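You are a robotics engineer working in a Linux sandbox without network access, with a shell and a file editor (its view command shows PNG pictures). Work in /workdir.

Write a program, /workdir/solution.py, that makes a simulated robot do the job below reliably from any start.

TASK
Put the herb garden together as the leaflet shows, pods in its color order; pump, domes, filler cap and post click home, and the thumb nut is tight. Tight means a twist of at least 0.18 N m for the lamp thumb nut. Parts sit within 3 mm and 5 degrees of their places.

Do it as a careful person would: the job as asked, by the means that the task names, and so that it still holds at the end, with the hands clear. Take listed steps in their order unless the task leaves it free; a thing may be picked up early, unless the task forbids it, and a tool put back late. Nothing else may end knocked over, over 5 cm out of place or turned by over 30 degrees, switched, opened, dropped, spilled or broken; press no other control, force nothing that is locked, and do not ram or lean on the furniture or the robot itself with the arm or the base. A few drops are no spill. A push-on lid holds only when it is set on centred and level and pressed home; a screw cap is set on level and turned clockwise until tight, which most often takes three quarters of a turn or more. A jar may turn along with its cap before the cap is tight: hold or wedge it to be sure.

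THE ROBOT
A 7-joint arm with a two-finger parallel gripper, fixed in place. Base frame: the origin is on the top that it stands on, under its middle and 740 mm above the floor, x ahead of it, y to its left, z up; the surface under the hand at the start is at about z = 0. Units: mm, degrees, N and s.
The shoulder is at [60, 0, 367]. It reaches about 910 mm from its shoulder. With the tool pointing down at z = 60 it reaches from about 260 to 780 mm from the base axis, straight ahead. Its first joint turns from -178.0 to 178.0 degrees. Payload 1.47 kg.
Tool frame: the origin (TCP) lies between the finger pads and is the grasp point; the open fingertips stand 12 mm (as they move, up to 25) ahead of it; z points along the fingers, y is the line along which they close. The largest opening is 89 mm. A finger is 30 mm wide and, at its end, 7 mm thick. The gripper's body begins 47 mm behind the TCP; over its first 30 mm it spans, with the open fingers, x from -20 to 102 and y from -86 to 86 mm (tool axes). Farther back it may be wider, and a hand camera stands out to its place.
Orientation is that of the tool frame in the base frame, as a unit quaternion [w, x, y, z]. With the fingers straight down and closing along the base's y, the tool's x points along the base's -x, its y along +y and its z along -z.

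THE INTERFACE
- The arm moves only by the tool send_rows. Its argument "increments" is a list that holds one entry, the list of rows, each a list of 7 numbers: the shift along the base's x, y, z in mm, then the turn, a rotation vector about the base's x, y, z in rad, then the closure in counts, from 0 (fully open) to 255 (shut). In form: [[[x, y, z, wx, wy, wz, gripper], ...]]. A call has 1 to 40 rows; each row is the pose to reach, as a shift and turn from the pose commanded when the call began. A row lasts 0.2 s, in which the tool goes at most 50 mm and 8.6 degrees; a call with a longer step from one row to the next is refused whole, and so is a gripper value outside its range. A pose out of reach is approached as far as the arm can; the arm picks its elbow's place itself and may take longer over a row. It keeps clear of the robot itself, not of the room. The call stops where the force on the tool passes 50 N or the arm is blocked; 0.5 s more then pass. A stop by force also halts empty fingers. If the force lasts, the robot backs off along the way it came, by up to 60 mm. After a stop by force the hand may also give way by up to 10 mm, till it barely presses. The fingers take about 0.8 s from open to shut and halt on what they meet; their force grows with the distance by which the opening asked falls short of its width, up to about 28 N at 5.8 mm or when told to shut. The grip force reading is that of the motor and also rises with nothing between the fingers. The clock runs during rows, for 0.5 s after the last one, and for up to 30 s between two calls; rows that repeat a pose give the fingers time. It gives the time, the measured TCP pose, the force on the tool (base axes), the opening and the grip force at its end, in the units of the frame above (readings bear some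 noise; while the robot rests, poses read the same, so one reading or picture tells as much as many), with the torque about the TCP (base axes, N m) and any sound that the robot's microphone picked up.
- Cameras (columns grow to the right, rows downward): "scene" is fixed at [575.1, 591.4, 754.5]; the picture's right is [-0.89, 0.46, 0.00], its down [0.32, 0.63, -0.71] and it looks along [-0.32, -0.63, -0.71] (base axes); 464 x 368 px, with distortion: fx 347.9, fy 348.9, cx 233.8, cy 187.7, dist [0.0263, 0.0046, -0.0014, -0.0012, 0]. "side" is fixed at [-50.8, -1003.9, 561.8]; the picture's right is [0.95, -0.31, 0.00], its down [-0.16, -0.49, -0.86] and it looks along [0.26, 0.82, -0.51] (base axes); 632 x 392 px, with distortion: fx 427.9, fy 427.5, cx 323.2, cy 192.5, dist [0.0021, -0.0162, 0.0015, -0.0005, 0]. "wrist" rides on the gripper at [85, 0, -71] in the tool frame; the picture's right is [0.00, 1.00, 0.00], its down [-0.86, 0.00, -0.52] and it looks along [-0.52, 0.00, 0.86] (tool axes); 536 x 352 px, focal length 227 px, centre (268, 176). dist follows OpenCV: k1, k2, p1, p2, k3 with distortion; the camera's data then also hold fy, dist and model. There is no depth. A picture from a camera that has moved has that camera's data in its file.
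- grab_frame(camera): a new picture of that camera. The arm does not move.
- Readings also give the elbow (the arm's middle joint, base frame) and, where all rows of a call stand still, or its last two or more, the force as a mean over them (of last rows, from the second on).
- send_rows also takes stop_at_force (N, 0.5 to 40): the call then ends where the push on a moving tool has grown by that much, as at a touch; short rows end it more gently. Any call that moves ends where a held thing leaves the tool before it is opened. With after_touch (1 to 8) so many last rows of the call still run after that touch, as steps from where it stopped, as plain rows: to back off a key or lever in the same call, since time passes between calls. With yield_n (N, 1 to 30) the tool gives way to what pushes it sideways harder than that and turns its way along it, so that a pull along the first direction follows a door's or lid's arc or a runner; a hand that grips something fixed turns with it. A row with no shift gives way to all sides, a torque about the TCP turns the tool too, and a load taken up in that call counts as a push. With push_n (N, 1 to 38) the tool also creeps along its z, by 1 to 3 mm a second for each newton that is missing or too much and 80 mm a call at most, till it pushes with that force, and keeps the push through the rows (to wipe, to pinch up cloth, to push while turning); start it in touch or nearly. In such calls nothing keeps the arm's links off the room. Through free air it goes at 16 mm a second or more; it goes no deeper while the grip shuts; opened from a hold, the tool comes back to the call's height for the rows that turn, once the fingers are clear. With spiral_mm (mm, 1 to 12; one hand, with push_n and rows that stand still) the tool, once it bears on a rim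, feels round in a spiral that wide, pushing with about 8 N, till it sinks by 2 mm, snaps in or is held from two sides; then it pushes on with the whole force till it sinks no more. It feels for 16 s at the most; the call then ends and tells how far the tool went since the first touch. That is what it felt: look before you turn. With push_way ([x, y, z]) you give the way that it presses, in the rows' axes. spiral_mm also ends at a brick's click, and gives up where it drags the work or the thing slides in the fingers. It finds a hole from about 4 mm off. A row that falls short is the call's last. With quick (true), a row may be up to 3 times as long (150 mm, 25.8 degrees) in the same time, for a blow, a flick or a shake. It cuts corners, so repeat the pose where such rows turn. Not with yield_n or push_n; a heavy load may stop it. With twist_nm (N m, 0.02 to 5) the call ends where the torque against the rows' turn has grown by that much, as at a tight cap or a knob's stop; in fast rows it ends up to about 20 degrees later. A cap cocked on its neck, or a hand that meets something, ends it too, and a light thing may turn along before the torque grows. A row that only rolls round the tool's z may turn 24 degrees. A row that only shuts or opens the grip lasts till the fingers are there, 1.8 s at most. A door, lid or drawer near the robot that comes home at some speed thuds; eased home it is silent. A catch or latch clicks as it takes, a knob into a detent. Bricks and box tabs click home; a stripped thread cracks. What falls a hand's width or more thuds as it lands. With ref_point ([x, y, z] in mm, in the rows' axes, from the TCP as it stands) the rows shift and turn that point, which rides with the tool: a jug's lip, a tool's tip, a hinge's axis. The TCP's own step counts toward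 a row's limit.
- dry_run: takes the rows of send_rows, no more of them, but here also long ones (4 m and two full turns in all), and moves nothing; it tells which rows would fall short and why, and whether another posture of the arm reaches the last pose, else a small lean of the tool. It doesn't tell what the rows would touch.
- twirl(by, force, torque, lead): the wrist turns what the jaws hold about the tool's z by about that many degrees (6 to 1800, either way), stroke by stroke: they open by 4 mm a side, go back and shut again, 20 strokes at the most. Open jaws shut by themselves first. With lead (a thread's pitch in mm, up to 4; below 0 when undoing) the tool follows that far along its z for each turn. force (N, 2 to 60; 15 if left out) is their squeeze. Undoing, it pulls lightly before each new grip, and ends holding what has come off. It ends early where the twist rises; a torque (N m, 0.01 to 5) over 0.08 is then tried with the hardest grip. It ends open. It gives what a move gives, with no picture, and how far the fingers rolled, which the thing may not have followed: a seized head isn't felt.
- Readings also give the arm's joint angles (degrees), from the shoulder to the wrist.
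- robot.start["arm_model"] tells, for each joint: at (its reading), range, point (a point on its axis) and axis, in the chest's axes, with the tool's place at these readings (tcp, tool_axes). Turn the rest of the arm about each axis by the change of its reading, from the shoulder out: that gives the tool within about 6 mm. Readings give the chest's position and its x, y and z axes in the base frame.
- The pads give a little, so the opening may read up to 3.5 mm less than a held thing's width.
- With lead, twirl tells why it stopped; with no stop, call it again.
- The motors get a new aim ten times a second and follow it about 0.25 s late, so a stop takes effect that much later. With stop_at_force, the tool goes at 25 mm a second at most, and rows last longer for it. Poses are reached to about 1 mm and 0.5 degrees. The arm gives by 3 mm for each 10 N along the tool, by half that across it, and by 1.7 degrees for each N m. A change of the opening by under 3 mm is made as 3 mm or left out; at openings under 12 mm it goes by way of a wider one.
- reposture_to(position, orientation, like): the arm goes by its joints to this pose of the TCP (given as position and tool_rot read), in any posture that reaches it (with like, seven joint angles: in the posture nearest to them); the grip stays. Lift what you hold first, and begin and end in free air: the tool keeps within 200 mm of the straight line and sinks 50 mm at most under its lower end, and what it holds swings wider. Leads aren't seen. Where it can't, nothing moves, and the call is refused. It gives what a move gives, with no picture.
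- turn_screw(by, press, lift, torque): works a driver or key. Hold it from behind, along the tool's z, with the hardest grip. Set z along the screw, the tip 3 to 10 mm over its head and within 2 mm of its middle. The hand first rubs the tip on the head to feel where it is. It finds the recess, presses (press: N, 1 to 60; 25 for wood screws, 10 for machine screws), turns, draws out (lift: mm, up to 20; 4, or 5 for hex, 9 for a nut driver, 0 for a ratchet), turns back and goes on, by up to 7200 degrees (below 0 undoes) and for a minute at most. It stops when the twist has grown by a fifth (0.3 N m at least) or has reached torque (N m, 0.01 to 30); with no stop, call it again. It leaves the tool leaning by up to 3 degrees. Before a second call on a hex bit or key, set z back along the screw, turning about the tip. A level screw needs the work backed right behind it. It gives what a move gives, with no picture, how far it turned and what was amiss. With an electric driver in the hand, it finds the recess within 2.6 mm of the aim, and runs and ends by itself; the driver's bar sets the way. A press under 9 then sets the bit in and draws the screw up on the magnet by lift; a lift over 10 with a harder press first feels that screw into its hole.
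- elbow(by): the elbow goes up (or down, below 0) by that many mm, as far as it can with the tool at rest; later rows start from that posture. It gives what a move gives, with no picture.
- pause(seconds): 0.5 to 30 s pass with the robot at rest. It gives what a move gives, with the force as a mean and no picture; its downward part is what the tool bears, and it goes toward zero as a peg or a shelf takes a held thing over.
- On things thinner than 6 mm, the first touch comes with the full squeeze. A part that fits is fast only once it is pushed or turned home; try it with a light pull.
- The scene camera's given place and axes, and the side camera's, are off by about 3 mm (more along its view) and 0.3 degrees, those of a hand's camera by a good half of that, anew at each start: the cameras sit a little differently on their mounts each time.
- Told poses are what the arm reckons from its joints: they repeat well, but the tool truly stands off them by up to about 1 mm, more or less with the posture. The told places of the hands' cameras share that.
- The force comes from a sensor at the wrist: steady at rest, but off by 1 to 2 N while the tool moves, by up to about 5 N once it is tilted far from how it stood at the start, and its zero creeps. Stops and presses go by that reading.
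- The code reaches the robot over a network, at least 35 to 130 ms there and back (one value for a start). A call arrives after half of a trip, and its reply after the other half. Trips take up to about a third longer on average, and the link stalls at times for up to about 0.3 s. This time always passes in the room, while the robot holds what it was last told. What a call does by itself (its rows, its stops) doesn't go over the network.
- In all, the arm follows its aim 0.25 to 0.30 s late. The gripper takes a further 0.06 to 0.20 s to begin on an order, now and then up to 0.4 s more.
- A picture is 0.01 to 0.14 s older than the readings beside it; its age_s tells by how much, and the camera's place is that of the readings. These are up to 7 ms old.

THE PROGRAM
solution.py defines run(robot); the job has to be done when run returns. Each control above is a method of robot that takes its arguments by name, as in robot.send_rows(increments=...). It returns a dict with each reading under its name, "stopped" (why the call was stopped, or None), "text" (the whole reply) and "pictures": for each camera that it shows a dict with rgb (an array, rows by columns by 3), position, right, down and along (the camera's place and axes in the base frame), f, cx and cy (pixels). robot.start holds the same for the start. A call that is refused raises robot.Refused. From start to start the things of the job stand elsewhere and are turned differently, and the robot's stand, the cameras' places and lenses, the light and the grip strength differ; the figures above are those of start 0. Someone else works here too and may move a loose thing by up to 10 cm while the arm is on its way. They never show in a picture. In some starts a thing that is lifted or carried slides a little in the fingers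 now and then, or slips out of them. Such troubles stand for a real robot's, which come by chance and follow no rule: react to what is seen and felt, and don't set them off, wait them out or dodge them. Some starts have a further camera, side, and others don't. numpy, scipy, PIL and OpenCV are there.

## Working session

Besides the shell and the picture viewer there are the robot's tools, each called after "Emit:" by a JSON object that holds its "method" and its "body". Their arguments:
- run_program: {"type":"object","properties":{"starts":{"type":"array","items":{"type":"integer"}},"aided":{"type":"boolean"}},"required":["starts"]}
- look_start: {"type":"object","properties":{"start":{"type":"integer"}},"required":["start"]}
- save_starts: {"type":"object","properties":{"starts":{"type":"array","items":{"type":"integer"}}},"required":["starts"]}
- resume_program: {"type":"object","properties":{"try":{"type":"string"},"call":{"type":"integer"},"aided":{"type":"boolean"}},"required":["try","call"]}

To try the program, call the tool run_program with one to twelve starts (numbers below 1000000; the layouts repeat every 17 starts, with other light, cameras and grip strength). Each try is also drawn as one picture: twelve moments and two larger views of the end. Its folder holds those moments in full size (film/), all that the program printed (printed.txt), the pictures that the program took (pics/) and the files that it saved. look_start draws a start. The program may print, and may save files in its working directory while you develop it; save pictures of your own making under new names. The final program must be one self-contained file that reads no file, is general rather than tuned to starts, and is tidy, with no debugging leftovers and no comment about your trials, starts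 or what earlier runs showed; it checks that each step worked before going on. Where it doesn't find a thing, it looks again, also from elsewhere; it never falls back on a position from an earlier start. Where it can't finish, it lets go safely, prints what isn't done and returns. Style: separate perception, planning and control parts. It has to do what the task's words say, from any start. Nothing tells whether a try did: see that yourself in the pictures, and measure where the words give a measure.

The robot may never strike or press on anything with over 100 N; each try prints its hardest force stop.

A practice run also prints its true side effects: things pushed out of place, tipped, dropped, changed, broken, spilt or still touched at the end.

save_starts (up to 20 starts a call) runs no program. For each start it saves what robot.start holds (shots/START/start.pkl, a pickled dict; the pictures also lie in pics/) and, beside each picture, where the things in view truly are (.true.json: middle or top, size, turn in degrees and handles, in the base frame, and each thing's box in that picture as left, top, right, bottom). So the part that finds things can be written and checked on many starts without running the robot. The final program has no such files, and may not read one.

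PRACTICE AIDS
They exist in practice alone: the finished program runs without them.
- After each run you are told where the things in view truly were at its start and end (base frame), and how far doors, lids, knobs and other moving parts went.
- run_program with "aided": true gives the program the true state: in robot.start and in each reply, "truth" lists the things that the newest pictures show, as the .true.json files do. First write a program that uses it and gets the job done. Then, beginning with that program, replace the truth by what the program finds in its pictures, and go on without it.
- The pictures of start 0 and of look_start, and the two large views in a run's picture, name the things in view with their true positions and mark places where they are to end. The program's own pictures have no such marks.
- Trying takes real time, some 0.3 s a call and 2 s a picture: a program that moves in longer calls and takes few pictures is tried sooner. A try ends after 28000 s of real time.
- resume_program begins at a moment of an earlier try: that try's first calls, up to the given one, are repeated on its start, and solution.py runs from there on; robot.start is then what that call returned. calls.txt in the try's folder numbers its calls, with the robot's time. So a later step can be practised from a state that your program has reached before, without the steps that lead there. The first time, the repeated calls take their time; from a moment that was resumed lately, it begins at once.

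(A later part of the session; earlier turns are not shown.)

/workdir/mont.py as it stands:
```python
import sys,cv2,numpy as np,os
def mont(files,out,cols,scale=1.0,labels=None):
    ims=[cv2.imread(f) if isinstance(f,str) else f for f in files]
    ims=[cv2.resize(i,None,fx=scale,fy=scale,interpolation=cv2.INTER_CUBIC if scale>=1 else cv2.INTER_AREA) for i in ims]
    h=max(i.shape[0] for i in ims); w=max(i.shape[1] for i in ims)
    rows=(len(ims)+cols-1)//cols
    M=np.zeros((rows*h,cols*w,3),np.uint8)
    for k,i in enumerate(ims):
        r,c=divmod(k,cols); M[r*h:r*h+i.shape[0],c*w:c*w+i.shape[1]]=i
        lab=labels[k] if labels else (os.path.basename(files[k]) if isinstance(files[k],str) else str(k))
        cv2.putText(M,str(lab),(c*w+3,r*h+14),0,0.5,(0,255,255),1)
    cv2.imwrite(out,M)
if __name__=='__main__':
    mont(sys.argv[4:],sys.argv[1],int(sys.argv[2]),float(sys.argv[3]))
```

Emit:
{"method": "run_program", "body": {"starts": [44,45,46,47,48,49,50,51], "aided": true}}

```text
start 44: the program ran to its end; ended at 1599 s after 816 calls; force stops 0; side effects: none; picture: runs/030_start44/film.png
truly, at the start (base frame, mm): herb garden tank middle [182.0, -276.0, 44.0], turned 8.0 degrees; planting deck middle [302.0, 8.0, 18.0], turned 2.0 degrees; grow basket middle [191.0, -455.0, 29.0], turned 7.0 degrees; basil seed pod middle [251.0, -662.0, 32.0], turned 103.0 degrees; grow basket middle [544.0, -528.0, 29.0], turned 30.0 degrees; chive seed pod middle [192.0, -689.0, 32.0], turned 130.0 degrees; grow basket middle [186.0, -590.0, 29.0], turned 6.0 degrees; dill seed pod middle [381.0, -745.0, 32.0], turned -32.0 degrees; grow basket middle [-16.0, -572.0, 29.0], turned 151.0 degrees; thyme seed pod middle [255.0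, -499.0, 32.0], turned 27.0 degrees; water gauge middle [412.0, -519.0, 57.0], turned -79.0 degrees; grow lamp middle [427.0, -259.0, 12.0], turned -94.0 degrees; water pump middle [101.0, -492.0, 20.0], turned 81.0 degrees; grow dome middle [232.0, 214.0, 19.0], turned -45.0 degrees; grow dome middle [195.0, -124.0, 19.0], turned 100.0 degrees; grow dome middle [322.0, 143.0, 19.0], turned 29.0 degrees
truly, at the end (base frame, mm): herb garden tank middle [182.0, -275.0, 44.0], turned 8.0 degrees; planting deck middle [184.0, -291.0, 97.0], turned 8.0 degrees; grow basket middle [224.0, -379.0, 20.0], turned 116.0 degrees; basil seed pod middle [72.0, -282.0, 86.0], turned -65.0 degrees; grow basket middle [145.0, -274.0, 79.0], turned 145.0 degrees; chive seed pod middle [146.0, -273.0, 86.0], turned -180.0 degrees; grow basket middle [73.0, -409.0, 20.0], turned 133.0 degrees; dill seed pod middle [381.0, -745.0, 32.0], turned -32.0 degrees; grow basket middle [73.0, -283.0, 79.0], turned 82.0 degrees; thyme seed pod middle [255.0, -499.0, 32.0], turned 27.0 degrees; water gauge middle [81.0, -340.0, 81.0], turned -142.0 degrees; grow lamp middle [177.0, -244.0, 232.0], turned 6.0 degrees; water pump middle [185.0, -296.0, 31.0], turned 8.0 degrees; grow dome middle [145.0, -274.0, 114.0], turned -98.0 degrees; grow dome middle [195.0, -124.0, 19.0], turned 100.0 degrees; grow dome middle [73.0, -283.0, 114.0], turned 112.0 degrees
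solution.py:196: RuntimeWarning: invalid value encountered in arccos
  slope = wrap(np.arctan2(above, across) + side * np.arccos(rounding / np.hypot(across, above)), 2 * np.pi)
failed: []

start 45: the program ran to its end; ended at 1913 s after 1018 calls; force stops 0; side effects: none; picture: runs/030_start45/film.png
truly, at the start (base frame, mm): herb garden tank middle [327.0, 64.0, 44.0], turned -46.0 degrees; planting deck middle [176.0, 256.0, 18.0], turned 46.0 degrees; grow basket middle [406.0, -166.0, 29.0], turned 99.0 degrees; basil seed pod middle [558.0, -258.0, 32.0], turned -74.0 degrees; grow basket middle [750.0, -330.0, 29.0], turned -139.0 degrees; chive seed pod middle [619.0, -357.0, 32.0], turned 105.0 degrees; grow basket middle [748.0, 53.0, 29.0], turned 110.0 degrees; dill seed pod middle [452.0, -233.0, 32.0], turned 65.0 degrees; grow basket middle [695.0, -265.0, 29.0], turned -72.0 degrees; thyme seed pod middle [592.0, 52.0, 32.0], turned -41.0 degrees; water gauge middle [670.0, -65.0, 57.0], turned -43.0 degrees; grow lamp middle [463.0, 159.0, 12.0], turned -43.0 degrees; water pump middle [512.0, -209.0, 20.0], turned -40.0 degrees; grow dome middle [144.0, 380.0, 19.0], turned -47.0 degrees; grow dome middle [-66.0, 249.0, 19.0], turned -158.0 degrees; grow dome middle [303.0, 454.0, 19.0], turned 139.0 degrees
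truly, at the end (base frame, mm): herb garden tank middle [327.0, 64.0, 44.0], turned -46.0 degrees; planting deck middle [315.0, 52.0, 97.0], turned -46.0 degrees; grow basket middle [389.0, -197.0, 20.0], turned 85.0 degrees; basil seed pod middle [255.0, 147.0, 86.0], turned -121.0 degrees; grow basket middle [306.0, 94.0, 79.0], turned 70.0 degrees; chive seed pod middle [307.0, 95.0, 86.0], turned 81.0 degrees; grow basket middle [342.0, 242.0, 28.0], turned 51.0 degrees; dill seed pod middle [452.0, -233.0, 32.0], turned 65.0 degrees; grow basket middle [256.0, 146.0, 79.0], turned -13.0 degrees; thyme seed pod middle [592.0, 52.0, 32.0], turned -41.0 degrees; water gauge middle [294.0, 132.0, 141.0], turned 64.0 degrees; grow lamp middle [463.0, 160.0, 12.0], turned -43.0 degrees; water pump middle [312.0, 49.0, 31.0], turned -46.0 degrees; grow dome middle [322.0, 472.0, 24.0], turned 147.0 degrees; grow dome middle [-66.0, 249.0, 19.0], turned -158.0 degrees; grow dome middle [256.0, 146.0, 114.0], turned -41.0 degrees
solution.py:196: RuntimeWarning: invalid value encountered in arccos
  slope = wrap(np.arctan2(above, across) + side * np.arccos(rounding / np.hypot(across, above)), 2 * np.pi)
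failed: ['gauge', 'post']

start 46: the program ran to its end; ended at 1714 s after 718 calls; force stops 0; side effects: none; picture: runs/030_start46/film.png
truly, at the start (base frame, mm): herb garden tank middle [264.0, -197.0, 44.0], turned -81.0 degrees; planting deck middle [315.0, 65.0, 18.0], turned 0.0 degrees; grow basket middle [172.0, -507.0, 29.0], turned 177.0 degrees; basil seed pod middle [121.0, -253.0, 32.0], turned 21.0 degrees; grow basket middle [541.0, -539.0, 29.0], turned -27.0 degrees; chive seed pod middle [316.0, -691.0, 32.0], turned 52.0 degrees; grow basket middle [87.0, -502.0, 29.0], turned 60.0 degrees; dill seed pod middle [201.0, -602.0, 32.0], turned -1.0 degrees; grow basket middle [469.0, -627.0, 29.0], turned 95.0 degrees; thyme seed pod middle [230.0, -530.0, 32.0], turned 179.0 degrees; water gauge middle [398.0, -533.0, 57.0], turned -90.0 degrees; grow lamp middle [440.0, -182.0, 12.0], turned -87.0 degrees; water pump middle [208.0, -424.0, 20.0], turned 124.0 degrees; grow dome middle [470.0, 218.0, 19.0], turned 77.0 degrees; grow dome middle [234.0, 275.0, 19.0], turned -144.0 degrees; grow dome middle [396.0, 182.0, 19.0], turned -76.0 degrees
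truly, at the end (base frame, mm): herb garden tank middle [262.0, -195.0, 44.0], turned -81.0 degrees; planting deck middle [246.0, -198.0, 97.0], turned -81.0 degrees; grow basket middle [252.0, -88.0, 79.0], turned -144.0 degrees; basil seed pod middle [121.0, -253.0, 32.0], turned 21.0 degrees; grow basket middle [358.0, -239.0, 20.0], turned 162.0 degrees; chive seed pod middle [349.0, -652.0, 14.0], turned 118.0 degrees; grow basket middle [230.0, -394.0, 20.0], turned -42.0 degrees; dill seed pod middle [201.0, -602.0, 32.0], turned -1.0 degrees; grow basket middle [262.0, -159.0, 79.0], turned -121.0 degrees; thyme seed pod middle [231.0, -536.0, 32.0], turned 171.0 degrees; water gauge middle [195.0, -96.0, 81.0], turned 15.0 degrees; grow lamp middle [294.0, -190.0, 232.0], turned -82.0 degrees; water pump middle [242.0, -199.0, 31.0], turned 100.0 degrees; grow dome middle [470.0, 218.0, 19.0], turned 77.0 degrees; grow dome middle [234.0, 275.0, 19.0], turned -144.0 degrees; grow dome middle [396.0, 182.0, 19.0], turned -76.0 degrees
failed: ['green pod', 'purple pod']

start 47: the program ran to its end; ended at 2733 s after 1174 calls; force stops 0; side effects: none; picture: runs/030_start47/film.png
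truly, at the start (base frame, mm): herb garden tank middle [135.0, -247.0, 44.0], turned -170.0 degrees; planting deck middle [327.0, 87.0, 18.0], turned -1.0 degrees; grow basket middle [195.0, -501.0, 29.0], turned 179.0 degrees; basil seed pod middle [43.0, -398.0, 32.0], turned -16.0 degrees; grow basket middle [561.0, -459.0, 29.0], turned 172.0 degrees; chive seed pod middle [280.0, -711.0, 32.0], turned -174.0 degrees; grow basket middle [163.0, -588.0, 29.0], turned -120.0 degrees; dill seed pod middle [490.0, -538.0, 32.0], turned -12.0 degrees; grow basket middle [248.0, -651.0, 29.0], turned -84.0 degrees; thyme seed pod middle [53.0, -702.0, 32.0], turned -180.0 degrees; water gauge middle [413.0, -509.0, 57.0], turned -83.0 degrees; grow lamp middle [399.0, -239.0, 12.0], turned -92.0 degrees; water pump middle [177.0, -413.0, 20.0], turned 65.0 degrees; grow dome middle [391.0, -57.0, 19.0], turned -103.0 degrees; grow dome middle [236.0, 287.0, 19.0], turned 34.0 degrees; grow dome middle [340.0, 228.0, 19.0], turned 159.0 degrees
truly, at the end (base frame, mm): herb garden tank middle [135.0, -246.0, 44.0], turned -169.0 degrees; planting deck middle [132.0, -231.0, 97.0], turned -170.0 degrees; grow basket middle [225.0, -426.0, 20.0], turned -28.0 degrees; basil seed pod middle [205.0, -335.0, 14.0], turned 148.0 degrees; grow basket middle [173.0, -246.0, 79.0], turned 80.0 degrees; chive seed pod middle [173.0, -245.0, 86.0], turned 97.0 degrees; grow basket middle [244.0, -233.0, 79.0], turned 55.0 degrees; dill seed pod middle [490.0, -538.0, 32.0], turned -12.0 degrees; grow basket middle [299.0, -360.0, 20.0], turned 166.0 degrees; thyme seed pod middle [53.0, -702.0, 32.0], turned -180.0 degrees; water gauge middle [325.0, -329.0, 19.0], turned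 18.0 degrees; grow lamp middle [399.0, -239.0, 12.0], turned -92.0 degrees; water pump middle [131.0, -226.0, 31.0], turned -169.0 degrees; grow dome middle [391.0, -57.0, 19.0], turned -103.0 degrees; grow dome middle [236.0, 287.0, 19.0], turned 34.0 degrees; grow dome middle [173.0, -246.0, 114.0], turned -155.0 degrees
solution.py:196: RuntimeWarning: invalid value encountered in arccos
  slope = wrap(np.arctan2(above, across) + side * np.arccos(rounding / np.hypot(across, above)), 2 * np.pi)
failed: ['gauge', 'filler cap', 'post']

start 48: the program ran to its end; ended at 270 s after 143 calls; force stops 0; side effects: hg deck is still touched; picture: runs/030_start48/film.png
truly, at the start (base frame, mm): herb garden tank middle [270.0, -245.0, 44.0], turned -91.0 degrees; planting deck middle [297.0, 16.0, 18.0], turned -3.0 degrees; grow basket middle [-9.0, -439.0, 29.0], turned 30.0 degrees; basil seed pod middle [451.0, -674.0, 32.0], turned 33.0 degrees; grow basket middle [77.0, -673.0, 29.0], turned 58.0 degrees; chive seed pod middle [74.0, -545.0, 32.0], turned -90.0 degrees; grow basket middle [575.0, -603.0, 29.0], turned -24.0 degrees; dill seed pod middle [498.0, -562.0, 32.0], turned -50.0 degrees; grow basket middle [231.0, -727.0, 29.0], turned 40.0 degrees; thyme seed pod middle [394.0, -690.0, 32.0], turned 54.0 degrees; water gauge middle [398.0, -568.0, 57.0], turned -88.0 degrees; grow lamp middle [427.0, -308.0, 12.0], turned -92.0 degrees; water pump middle [124.0, -383.0, 20.0], turned -108.0 degrees; grow dome middle [188.0, 149.0, 19.0], turned -92.0 degrees; grow dome middle [270.0, 187.0, 19.0], turned 9.0 degrees; grow dome middle [366.0, 147.0, 19.0], turned 99.0 degrees
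truly, at the end (base frame, mm): herb garden tank middle [269.0, -245.0, 44.0], turned -91.0 degrees; planting deck middle [311.0, 16.0, 295.0], turned -3.0 degrees; grow basket middle [-9.0, -439.0, 29.0], turned 30.0 degrees; basil seed pod middle [451.0, -674.0, 32.0], turned 33.0 degrees; grow basket middle [77.0, -673.0, 29.0], turned 58.0 degrees; chive seed pod middle [74.0, -545.0, 32.0], turned -90.0 degrees; grow basket middle [575.0, -603.0, 29.0], turned -24.0 degrees; dill seed pod middle [498.0, -562.0, 32.0], turned -50.0 degrees; grow basket middle [231.0, -727.0, 29.0], turned 40.0 degrees; thyme seed pod middle [394.0, -690.0, 32.0], turned 54.0 degrees; water gauge middle [398.0, -568.0, 57.0], turned -88.0 degrees; grow lamp middle [427.0, -308.0, 12.0], turned -92.0 degrees; water pump middle [248.0, -244.0, 31.0], turned 89.0 degrees; grow dome middle [188.0, 149.0, 19.0], turned -92.0 degrees; grow dome middle [270.0, 187.0, 19.0], turned 9.0 degrees; grow dome middle [366.0, 147.0, 19.0], turned 99.0 degrees
failed: ['deck', 'post']

start 49: the program ran to its end; ended at 2263 s after 1008 calls; force stops 0; side effects: none; picture: runs/030_start49/film.png
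truly, at the start (base frame, mm): herb garden tank middle [275.0, -200.0, 44.0], turned -89.0 degrees; planting deck middle [291.0, 66.0, 18.0], turned -3.0 degrees; grow basket middle [-16.0, -477.0, 29.0], turned -136.0 degrees; basil seed pod middle [369.0, -744.0, 32.0], turned 90.0 degrees; grow basket middle [535.0, -590.0, 29.0], turned -140.0 degrees; chive seed pod middle [277.0, -723.0, 32.0], turned 170.0 degrees; grow basket middle [-30.0, -285.0, 29.0], turned -12.0 degrees; dill seed pod middle [449.0, -603.0, 32.0], turned -163.0 degrees; grow basket middle [109.0, -550.0, 29.0], turned -139.0 degrees; thyme seed pod middle [237.0, -458.0, 32.0], turned -127.0 degrees; water gauge middle [408.0, -518.0, 57.0], turned -82.0 degrees; grow lamp middle [444.0, -196.0, 12.0], turned -88.0 degrees; water pump middle [183.0, -526.0, 20.0], turned 82.0 degrees; grow dome middle [337.0, 289.0, 19.0], turned -38.0 degrees; grow dome middle [357.0, 203.0, 19.0], turned -155.0 degrees; grow dome middle [425.0, 317.0, 19.0], turned 81.0 degrees
truly, at the end (base frame, mm): 
solution.py:196: RuntimeWarning: invalid value encountered in arccos
  slope = wrap(np.arctan2(above, across) + side * np.arccos(rounding / np.hypot(across, above)), 2 * np.pi)
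failed: ['pump', 'filler cap', 'post']

start 50: the program ran to its end; ended at 393 s after 226 calls; force stops 0; side effects: hg deck is still touched; picture: runs/030_start50/film.png
truly, at the start (base frame, mm): herb garden tank middle [280.0, -97.0, 44.0], turned -93.0 degrees; planting deck middle [237.0, 165.0, 18.0], turned -2.0 degrees; grow basket middle [123.0, -164.0, 29.0], turned 65.0 degrees; basil seed pod middle [474.0, -420.0, 32.0], turned 49.0 degrees; grow basket middle [200.0, -455.0, 29.0], turned -43.0 degrees; chive seed pod middle [447.0, -478.0, 32.0], turned -72.0 degrees; grow basket middle [146.0, -258.0, 29.0], turned -8.0 degrees; dill seed pod middle [424.0, -606.0, 32.0], turned -90.0 degrees; grow basket middle [265.0, -632.0, 29.0], turned 120.0 degrees; thyme seed pod middle [134.0, -539.0, 32.0], turned 25.0 degrees; water gauge middle [397.0, -397.0, 57.0], turned -95.0 degrees; grow lamp middle [438.0, -96.0, 12.0], turned -91.0 degrees; water pump middle [224.0, -368.0, 20.0], turned -143.0 degrees; grow dome middle [375.0, 354.0, 19.0], turned -126.0 degrees; grow dome middle [178.0, 330.0, 19.0], turned -114.0 degrees; grow dome middle [233.0, 405.0, 19.0], turned 93.0 degrees
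truly, at the end (base frame, mm): herb garden tank middle [279.0, -97.0, 44.0], turned -93.0 degrees; planting deck middle [266.0, -100.0, 112.0], turned -93.0 degrees; grow basket middle [123.0, -164.0, 29.0], turned 65.0 degrees; basil seed pod middle [474.0, -420.0, 32.0], turned 49.0 degrees; grow basket middle [200.0, -455.0, 29.0], turned -43.0 degrees; chive seed pod middle [447.0, -478.0, 32.0], turned -72.0 degrees; grow basket middle [146.0, -258.0, 29.0], turned -8.0 degrees; dill seed pod middle [424.0, -606.0, 32.0], turned -90.0 degrees; grow basket middle [265.0, -632.0, 29.0], turned 120.0 degrees; thyme seed pod middle [134.0, -539.0, 32.0], turned 25.0 degrees; water gauge middle [397.0, -397.0, 57.0], turned -95.0 degrees; grow lamp middle [438.0, -96.0, 12.0], turned -91.0 degrees; water pump middle [258.0, -96.0, 31.0], turned 87.0 degrees; grow dome middle [375.0, 354.0, 19.0], turned -126.0 degrees; grow dome middle [178.0, 330.0, 19.0], turned -114.0 degrees; grow dome middle [233.0, 405.0, 19.0], turned 93.0 degrees
failed: ['deck', 'post']

start 51: the program ran to its end; ended at 2223 s after 1078 calls; force stops 0; side effects: none; picture: runs/030_start51/film.png
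truly, at the start (base frame, mm): herb garden tank middle [250.0, -92.0, 44.0], turned -84.0 degrees; planting deck middle [315.0, 165.0, 18.0], turned 0.0 degrees; grow basket middle [-5.0, -373.0, 29.0], turned -31.0 degrees; basil seed pod middle [396.0, -467.0, 32.0], turned 131.0 degrees; grow basket middle [165.0, -299.0, 29.0], turned -177.0 degrees; chive seed pod middle [558.0, -347.0, 32.0], turned -111.0 degrees; grow basket middle [129.0, -492.0, 29.0], turned -76.0 degrees; dill seed pod middle [62.0, -473.0, 32.0], turned 69.0 degrees; grow basket middle [222.0, -417.0, 29.0], turned 53.0 degrees; thyme seed pod middle [137.0, -605.0, 32.0], turned 112.0 degrees; water gauge middle [397.0, -383.0, 57.0], turned -94.0 degrees; grow lamp middle [438.0, -95.0, 12.0], turned -95.0 degrees; water pump middle [101.0, -229.0, 20.0], turned -152.0 degrees; grow dome middle [314.0, 334.0, 19.0], turned -168.0 degrees; grow dome middle [435.0, 313.0, 19.0], turned 102.0 degrees; grow dome middle [111.0, 289.0, 19.0], turned 132.0 degrees
truly, at the end (base frame, mm): herb garden tank middle [250.0, -92.0, 44.0], turned -84.0 degrees; planting deck middle [233.0, -94.0, 97.0], turned -84.0 degrees; grow basket middle [245.0, 15.0, 79.0], turned 81.0 degrees; basil seed pod middle [246.0, 15.0, 86.0], turned -55.0 degrees; grow basket middle [252.0, -57.0, 79.0], turned -115.0 degrees; chive seed pod middle [251.0, -56.0, 86.0], turned -45.0 degrees; grow basket middle [255.0, -379.0, 20.0], turned 167.0 degrees; dill seed pod middle [62.0, -473.0, 32.0], turned 69.0 degrees; grow basket middle [264.0, -281.0, 21.0], turned -132.0 degrees; thyme seed pod middle [137.0, -605.0, 32.0], turned 112.0 degrees; water gauge middle [188.0, 9.0, 81.0], turned -58.0 degrees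; grow lamp middle [440.0, -95.0, 12.0], turned -93.0 degrees; water pump middle [229.0, -94.0, 31.0], turned 95.0 degrees; grow dome middle [216.0, 426.0, 24.0], turned 34.0 degrees; grow dome middle [230.0, 269.0, 19.0], turned -106.0 degrees; grow dome middle [245.0, 15.0, 114.0], turned 77.0 degrees
failed: ['post']
```

```bash
cd /workdir; for s in 48 50; do echo == $s; awk '/plan deck/,/RESULT deck/' runs/030_start$s/log.txt | cut -c1-190 | head -24; done; for s in 44 45 46 47 49 51; do echo $s $(grep RESULT runs/030_start$s/log.txt | sed 's/.*RESULT //; s/ True / /; s/ False / FAIL /' | tr '\n' ','); done
```

```text
== 48
[ 240  329] plan deck ('1.2 tilt 0 at', [298.0, 16.0], '', 'lean 0')
[ 245  332]    refused it found no way there; nothing moved [-42. -24.  46. 169.  33.  32. 156.] [-54. -18.  64. 173.  48.  22. 147.]
[ 248  333]   swing off [ 16.   5. -20.   2. -16.  -5.  11.]
[ 248  334]   sight pic 29 deck m1.23 s0.73 n147 d [-0.2  0.3] 0.2
[ 259  339]   feel True off [-0.6 -0.2  0.6] z44.0 F[ 0. -0.  0.] w28.4 
[ 262  341]   grasp z43.3 F[0. 0. 0.] w11.9 
[ 270  349] PRINT deck: there is no free way
[ 270  349] PRINT deck: there is no free way
[ 270  350] PRINT deck: there is no free way
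[ 270  350] PRINT deck: there is no free way
[ 270  351] PRINT deck: there is no free way
[ 270  352] PRINT deck: there is no free way
[ 270  352] RESULT deck False 30
== 50
[ 233  353] plan deck ('2.4 tilt 22 at', [236.0, 165.0], '', 'lean 0')
[ 244  359]   sight pic 26 deck m0.88 s0.74 n137 d [-0.4 -0.4] 0.0
[ 256  365]   feel True off [ 0.2 -0.1  0.5] z44.9 F[ 0. -0. -0.] w27.5 
[ 259  366]   grasp z44.7 F[-0. -0. -0.] w11.9 
[ 267  375]   slide [ 0.5 -0.4 -0.7] [-0.1 -0.1 -0. ] s0.81 n92
[ 267  375]   garden pic 28 True s0.98 n23 tank [-0.5 -1.5] 0.1 base [-0.5 -1.5]
[ 274  381]   feel True off [-0.5 -0.7  0. ] z138.0 F[ 0. -0. -2.] w11.9 
[ 279  387]   feel False off [ 0.2 -1.3  6.7] z128.7 F[ 0. -0. -1.] w11.9 : the force on the
[ 282  390]   feel True off [ 0.8 -0.2  0.2] z138.2 F[ 0. -0. -2.] w11.9 
[ 287  396]   feel False off [ 0.  -0.8  9.6] z131.6 F[ 2. -1. -1.] w11.9 : the force on the
[ 290  400]   feel True off [ 0.2  0.2 -0.1] z137.9 F[ 0. -0. -2.] w11.9 
[ 295  407]   feel False off [-0.9  0.1  6.5] z128.5 F[-1. -0. -2.] w11.9 : the force on the
[ 298  410]   feel True off [ 0.7  0.  -0.2] z137.8 F[-0. -0. -2.] w11.9 
[ 304  418]   feel False off [-0.1 -0.4  6.1] z128.1 F[-0. -0. -1.] w11.9 : the force on the
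[ 306  421]   feel True off [0.6 0.  0. ] z138.0 F[-0.  0. -2.] w11.9 
[ 312  429]   feel False off [-0.2  0.1  6.1] z128.1 F[ 0.  0. -0.] w11.9 : the force on the
[ 314  431]   feel True off [ 0.1  0.  -0.1] z137.9 F[ 0. -0. -2.] w11.9 
[ 319  438]   feel False off [ 0.6  0.1 11.1] z133.1 F[-0.  0. -1.] w11.9 : the force on the
[ 322  442]   feel True off [0.7 0.4 0.1] z138.1 F[ 0.  0. -2.] w11.9 
[ 328  449]   feel False off [ 0.3 -0.  10.3] z132.3 F[-0. -0. -1.] w11.9 : the force on the
[ 329  450] PRINT deck: the deck does not go into the tank
[ 330  452]   slide [ 0.9 -0.8  0.3] [-0.8 -1.  -0.4] s0.76 n93
[ 330  452]   garden pic 29 True s0.94 n24 tank [-0.7 -0.2] 0.1 base [-0.7 -0.2]
[ 336  460]   feel True off [ 0.1 -0.1  0.3] z137.7 F[ 0. -0. -2.] w11.9 
44 pump 116,deck 43,basket 1 61,basket 2 72,green pod 61,purple pod 67,dome 1 89,dome 2 97,gauge 96,filler cap 241,post 116,lamp 78,thumb nut 425,
45 pump 130,deck 117,basket 1 143,basket 2 197,green pod 119,purple pod 77,dome 1 108,dome 2 96,gauge FAIL 158,filler cap 95,post FAIL 629,
46 pump 123,deck 37,basket 1 104,basket 2 83,green pod FAIL 212,purple pod FAIL 221,gauge 91,filler cap 180,post 152,lamp 71,thumb nut 402,
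47 pump 233,deck 41,basket 1 66,basket 2 139,green pod 22,purple pod 61,dome 1 91,dome 2 96,gauge FAIL 871,filler cap FAIL 228,post FAIL 807,
49 pump FAIL 350,deck 60,basket 1 68,basket 2 72,green pod 80,purple pod 147,dome 1 238,dome 2 102,gauge 160,filler cap FAIL 205,post FAIL 746,
51 pump 201,deck 40,basket 1 86,basket 2 75,green pod 179,purple pod 263,dome 1 116,dome 2 112,gauge 249,filler cap 185,post FAIL 680,
```

```bash
cd /workdir && ls && wc -l src/* && cat build.py && cat pd.py | head -120
```

```text
build.py
c1.log
c2.log
cache.py
cs.py
dev.py
e1.py
e2.py
e3.py
ed.py
ex.py
ex2.py
ex3.py
m1.py
m2.py
m3.py
m4.py
m5.py
m6.py
m7.py
m8.py
meas.py
mock.py
mont.py
o1.log
o1.py
o2.log
old
p1.py
p2.py
p3.py
p4.py
pd.py
pf.py
pics
q1.py
q2.pkl
q2.py
q3.py
q4.py
q5.pkl
q5.py
runs
sc
shots
show.py
solution.py
src
start0
t1.py
t10.py
t11.py
t12.py
t13.py
t14.py
t2.py
t3.py
t34.py
t4.py
t41.py
t5.py
t6.py
t7.py
t8.py
t9.py
up.py
v
x_debug.py
x_dry.py
x_e.py
x_e1.py
x_fault.py
x_survey.py
z1.py
z2.py
    21 src/a_head.py
   240 src/b_geom.py
   229 src/b_kit.py
   443 src/c_perc.py
   333 src/c_scene.py
   102 src/d_kin.py
   380 src/e_plan.py
   150 src/e_step.py
   174 src/f_ctrl.py
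   453 src/g_job.py
  2525 total
import sys,glob
parts=[f for f in sorted(glob.glob('/workdir/src/*.py')) if not (len(sys.argv)>1 and '/g_' in f and 'nojob' in sys.argv)]
s=''.join(open(f).read() for f in parts)
for a in sys.argv[1:]:
    if a.endswith('.py'): s+='\n\n'+open(a).read()
open('/workdir/solution.py','w').write(s); print(len(s.split('\n')),'lines')
"""dev helpers for the real perception"""
import json,glob,os,time,sys
for f in [os.path.basename(f)[:-3] for f in sorted(glob.glob('/workdir/src/*.py'))]: exec(compile(open(f'/workdir/src/{f}.py').read(),f'/workdir/src/{f}.py','exec'))
from mont import mont
np.set_printoptions(precision=2,suppress=True,linewidth=170)
CAMERA0=pose([85,0,-71],np.array([[0,1,0],[-.8562,0,-.5167],[-.5167,0,.8562]]).T)
def load(f,mount,opening=88.8):
    d=json.load(open(f[:-4]+'.json')); d['rgb']=cv2.imread(f)[:,:,::-1].copy()
    T=pose(d['position'],Rotation.from_matrix(np.c_[d['right'],d['down'],d['along']]).as_matrix())
    v=View(d,T@inverse(CAMERA0),opening,mount); v.file=f; return v
def V(run,n,mount,opening=88.8): return load(glob.glob(f'/workdir/runs/{run:03d}_*/pics/{n:03d}_wrist.png')[0],mount,opening)
def survey(n,mount):
    d0=glob.glob(f'/workdir/runs/00[78]_start{n}')[0]; d=(glob.glob(f'/workdir/runs/018_start{n}')+[d0])[0]
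    mount.balance_on_wood([{'rgb':cv2.imread(f)[:,:,::-1]} for f in sorted(glob.glob(d+'/pics/*wrist.png'))[1:]])
    return [load(f,mount) for f in sorted(glob.glob(d+'/pics/*wrist.png'))[1:]],json.load(open(d0+'/truth.json'))
def draw(view,things,others=(),size=None,scale=1.0):
    im=(view.rgb[:,:,::-1]*255).astype(np.uint8); E=[Edges(view,t,[*things,*others]) for t in things]
    px=np.vstack([e.pixels for e in E]+[np.zeros((0,2))]); x0=y0=0
    w=nearest_marks(E,0.6)[1] if len(px) else []
    if size and len(px):
        x0,y0=np.maximum(px.min(0)-8,0).astype(int); x1,y1=(px.max(0)+8).astype(int); im=im[y0:y1,x0:x1]; scale=size/max(im.shape[:2])
    elif size: return np.zeros((10,10,3),np.uint8)
    im=cv2.resize(im,None,fx=scale,fy=scale,interpolation=cv2.INTER_CUBIC)
    for p,k in zip(px,w): cv2.circle(im,tuple(np.round(((p-(x0,y0)+.5)*scale-.5)*16).astype(int)),18,(0,255,0) if k>.4 else (0,0,255),-1,cv2.LINE_AA,4)
    return im
NAMES={'tank':TANK,'deck':DECK,'lamp':LAMP,'pump':PUMP,'basket':BASKET,'dome':DOME,'gauge':GAUGE,'basil':PODS['green'],'chive':PODS['purple'],'dill':PODS['yellow'],'thyme':PODS['red']}
def truth_of(T,kind): return [t for t in T if any(k in t['name'] and v is kind for k,v in NAMES.items())]
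def ortho(views,z=0,res=3.0,lim=1000):
    line=np.arange(-lim,lim,res); X,Y=np.meshgrid(line,line[::-1]); P=np.stack([X,Y,0*X+z],-1)
    best=np.full(X.shape,1e9); out=np.zeros(X.shape+(3,),np.uint8)
    for v in views:
        i=v.index(P); d=np.where(v.open[i]&((P-v.eye)@v.camera[:3,2]>0),np.linalg.norm(P-v.eye,axis=-1),1e9); m=d<best
        out[m]=(v.rgb[i][...,::-1]*255).astype(np.uint8)[m]; best=np.minimum(best,d)
    return out,lambda p:(int((p[0]+lim)/res),int((lim-p[1])/res))
ST=Thing(STAND,np.eye(4))
def from_truth(T,k):
    t=truth_of(T,k)[0]; return Thing(k,upright(*t['centre'][:2],0,t['yaw'])@pose((-k.middle[0],-k.middle[1],0)))
def calibrated(n):
    m=Mount(); views,T=survey(n,m); th=[from_truth(T,k) for k in (TANK,DECK,LAMP)]
    for t in th: align([t],views,[ST,*th],level_frame(t),level_doubt(t,3,1))
    calibrate(m,th,views,[ST,*th]); return m,views,T,th
def rectify(v,frame,x0,x1,y0,y1,s):
    X,Y=np.meshgrid(np.arange(x0,x1,1/s),np.arange(y1,y0,-1/s)); P=carry(frame,np.stack([X,Y,0*X],-1))
    return (np.clip(v.sample(v.rgb,v.project(P)),0,1)[...,::-1]*255*v.shows(P)[...,None]).astype(np.uint8)
import pickle
KINDS={k.name:k for k in KIT}
def scene_of(n):
    outline,things=pickle.load(open(f'/workdir/sc/{n%17}.pkl','rb')); sc=Scene(outline)
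    for name,p in things: sc.add(Thing(KINDS[name],p))
    return sc
def topmap(sc,extra=(),res=2.6,size=520):
    im=np.full((size,size,3),255,np.uint8); f=lambda p:(int(size/2-(p[1])/res*1.0),int(size*0.62-p[0]/res))
    cv2.polylines(im,[np.array([f(p) for p in sc.outline])],True,(0,120,200))
    for r in (215,720): cv2.circle(im,f((60,0)),int(r/res),(200,200,200))
    for t in [*sc.things,*extra]:
        if t.kind in (TABLE,WALL): continue
        col=(0,0,255) if t in extra else (150,150,150) if t in sc.fixtures else (0,0,0)
        P=carry(t.pose,t.kind.skin)
        for p in P[P[:,2]<400]: cv2.circle(im,f(p),0,col)
        if t.kind.bands: cv2.putText(im,t.kind.name[:3],f(t.middle+(10,-22,0)),0,0.35,(255,0,0))
    return im
ALLK={k.name:k for k in [*KIT,TABLE,STAND,WALL,LEAFLET_PROP]}
class Tr:
    """trace of a run: Tr('020_start26').view(k), .things(k)"""
    def __init__(s,run):
        s.d=glob.glob(f'/workdir/runs/{run}')[0]; s.tr={t[1]:t for t in pickle.load(open(s.d+'/trace.pkl','rb'))}
        s.files=sorted(glob.glob(s.d+'/pics/*_wrist.png'))[1:]
    def view(s,k):
        t=s.tr[k]; m=Mount(); last=s.tr[max(s.tr)]; m.error,m.balance=last[6].copy(),last[7]
        f=s.files[k-1]; d=json.load(open(f[:-4]+'.json')); d['rgb']=cv2.imread(f)[:,:,::-1].copy()
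        return View(d,t[2],t[3],m)
    def things(s,k): return [Thing(ALLK[n],p) for n,p in s.tr[min(k,max(s.tr))][4]]
    def held(s,k): t=s.tr[k]; return [Thing(ALLK[t[5][0]],t[2]@t[5][1])] if t[5] else []
    def show(s,k,after=1,scale=1.0):
        v=s.view(k); th=[t for t in s.things(k+after) if t.kind in KIT]+s.held(k)
        im=draw(v,[t for t in th if np.linalg.norm(t.middle-v.eye)<450],th,scale=scale); cv2.putText(im,str(k),(5,20),0,0.7,(0,255,255)); return im
def sheet(ims,cols,f='v/s.png'):
    h=max(i.shape[0] for i in ims); w=max(i.shape[1] for i in ims); out=np.zeros((h*((len(ims)+cols-1)//cols),w*cols,3),np.uint8)
    for n,i in enumerate(ims): out[n//cols*h:n//cols*h+i.shape[0],n%cols*w:n%cols*w+i.shape[1]]=i
    cv2.imwrite('/workdir/'+f,out)
def scene_at(T,k):
    outline,_=pickle.load(open(T.d+'/scene.pkl','rb')); sc=Scene(outline)
    for t in T.things(k):
        if t.kind in KIT: sc.add(t)
    return sc
```

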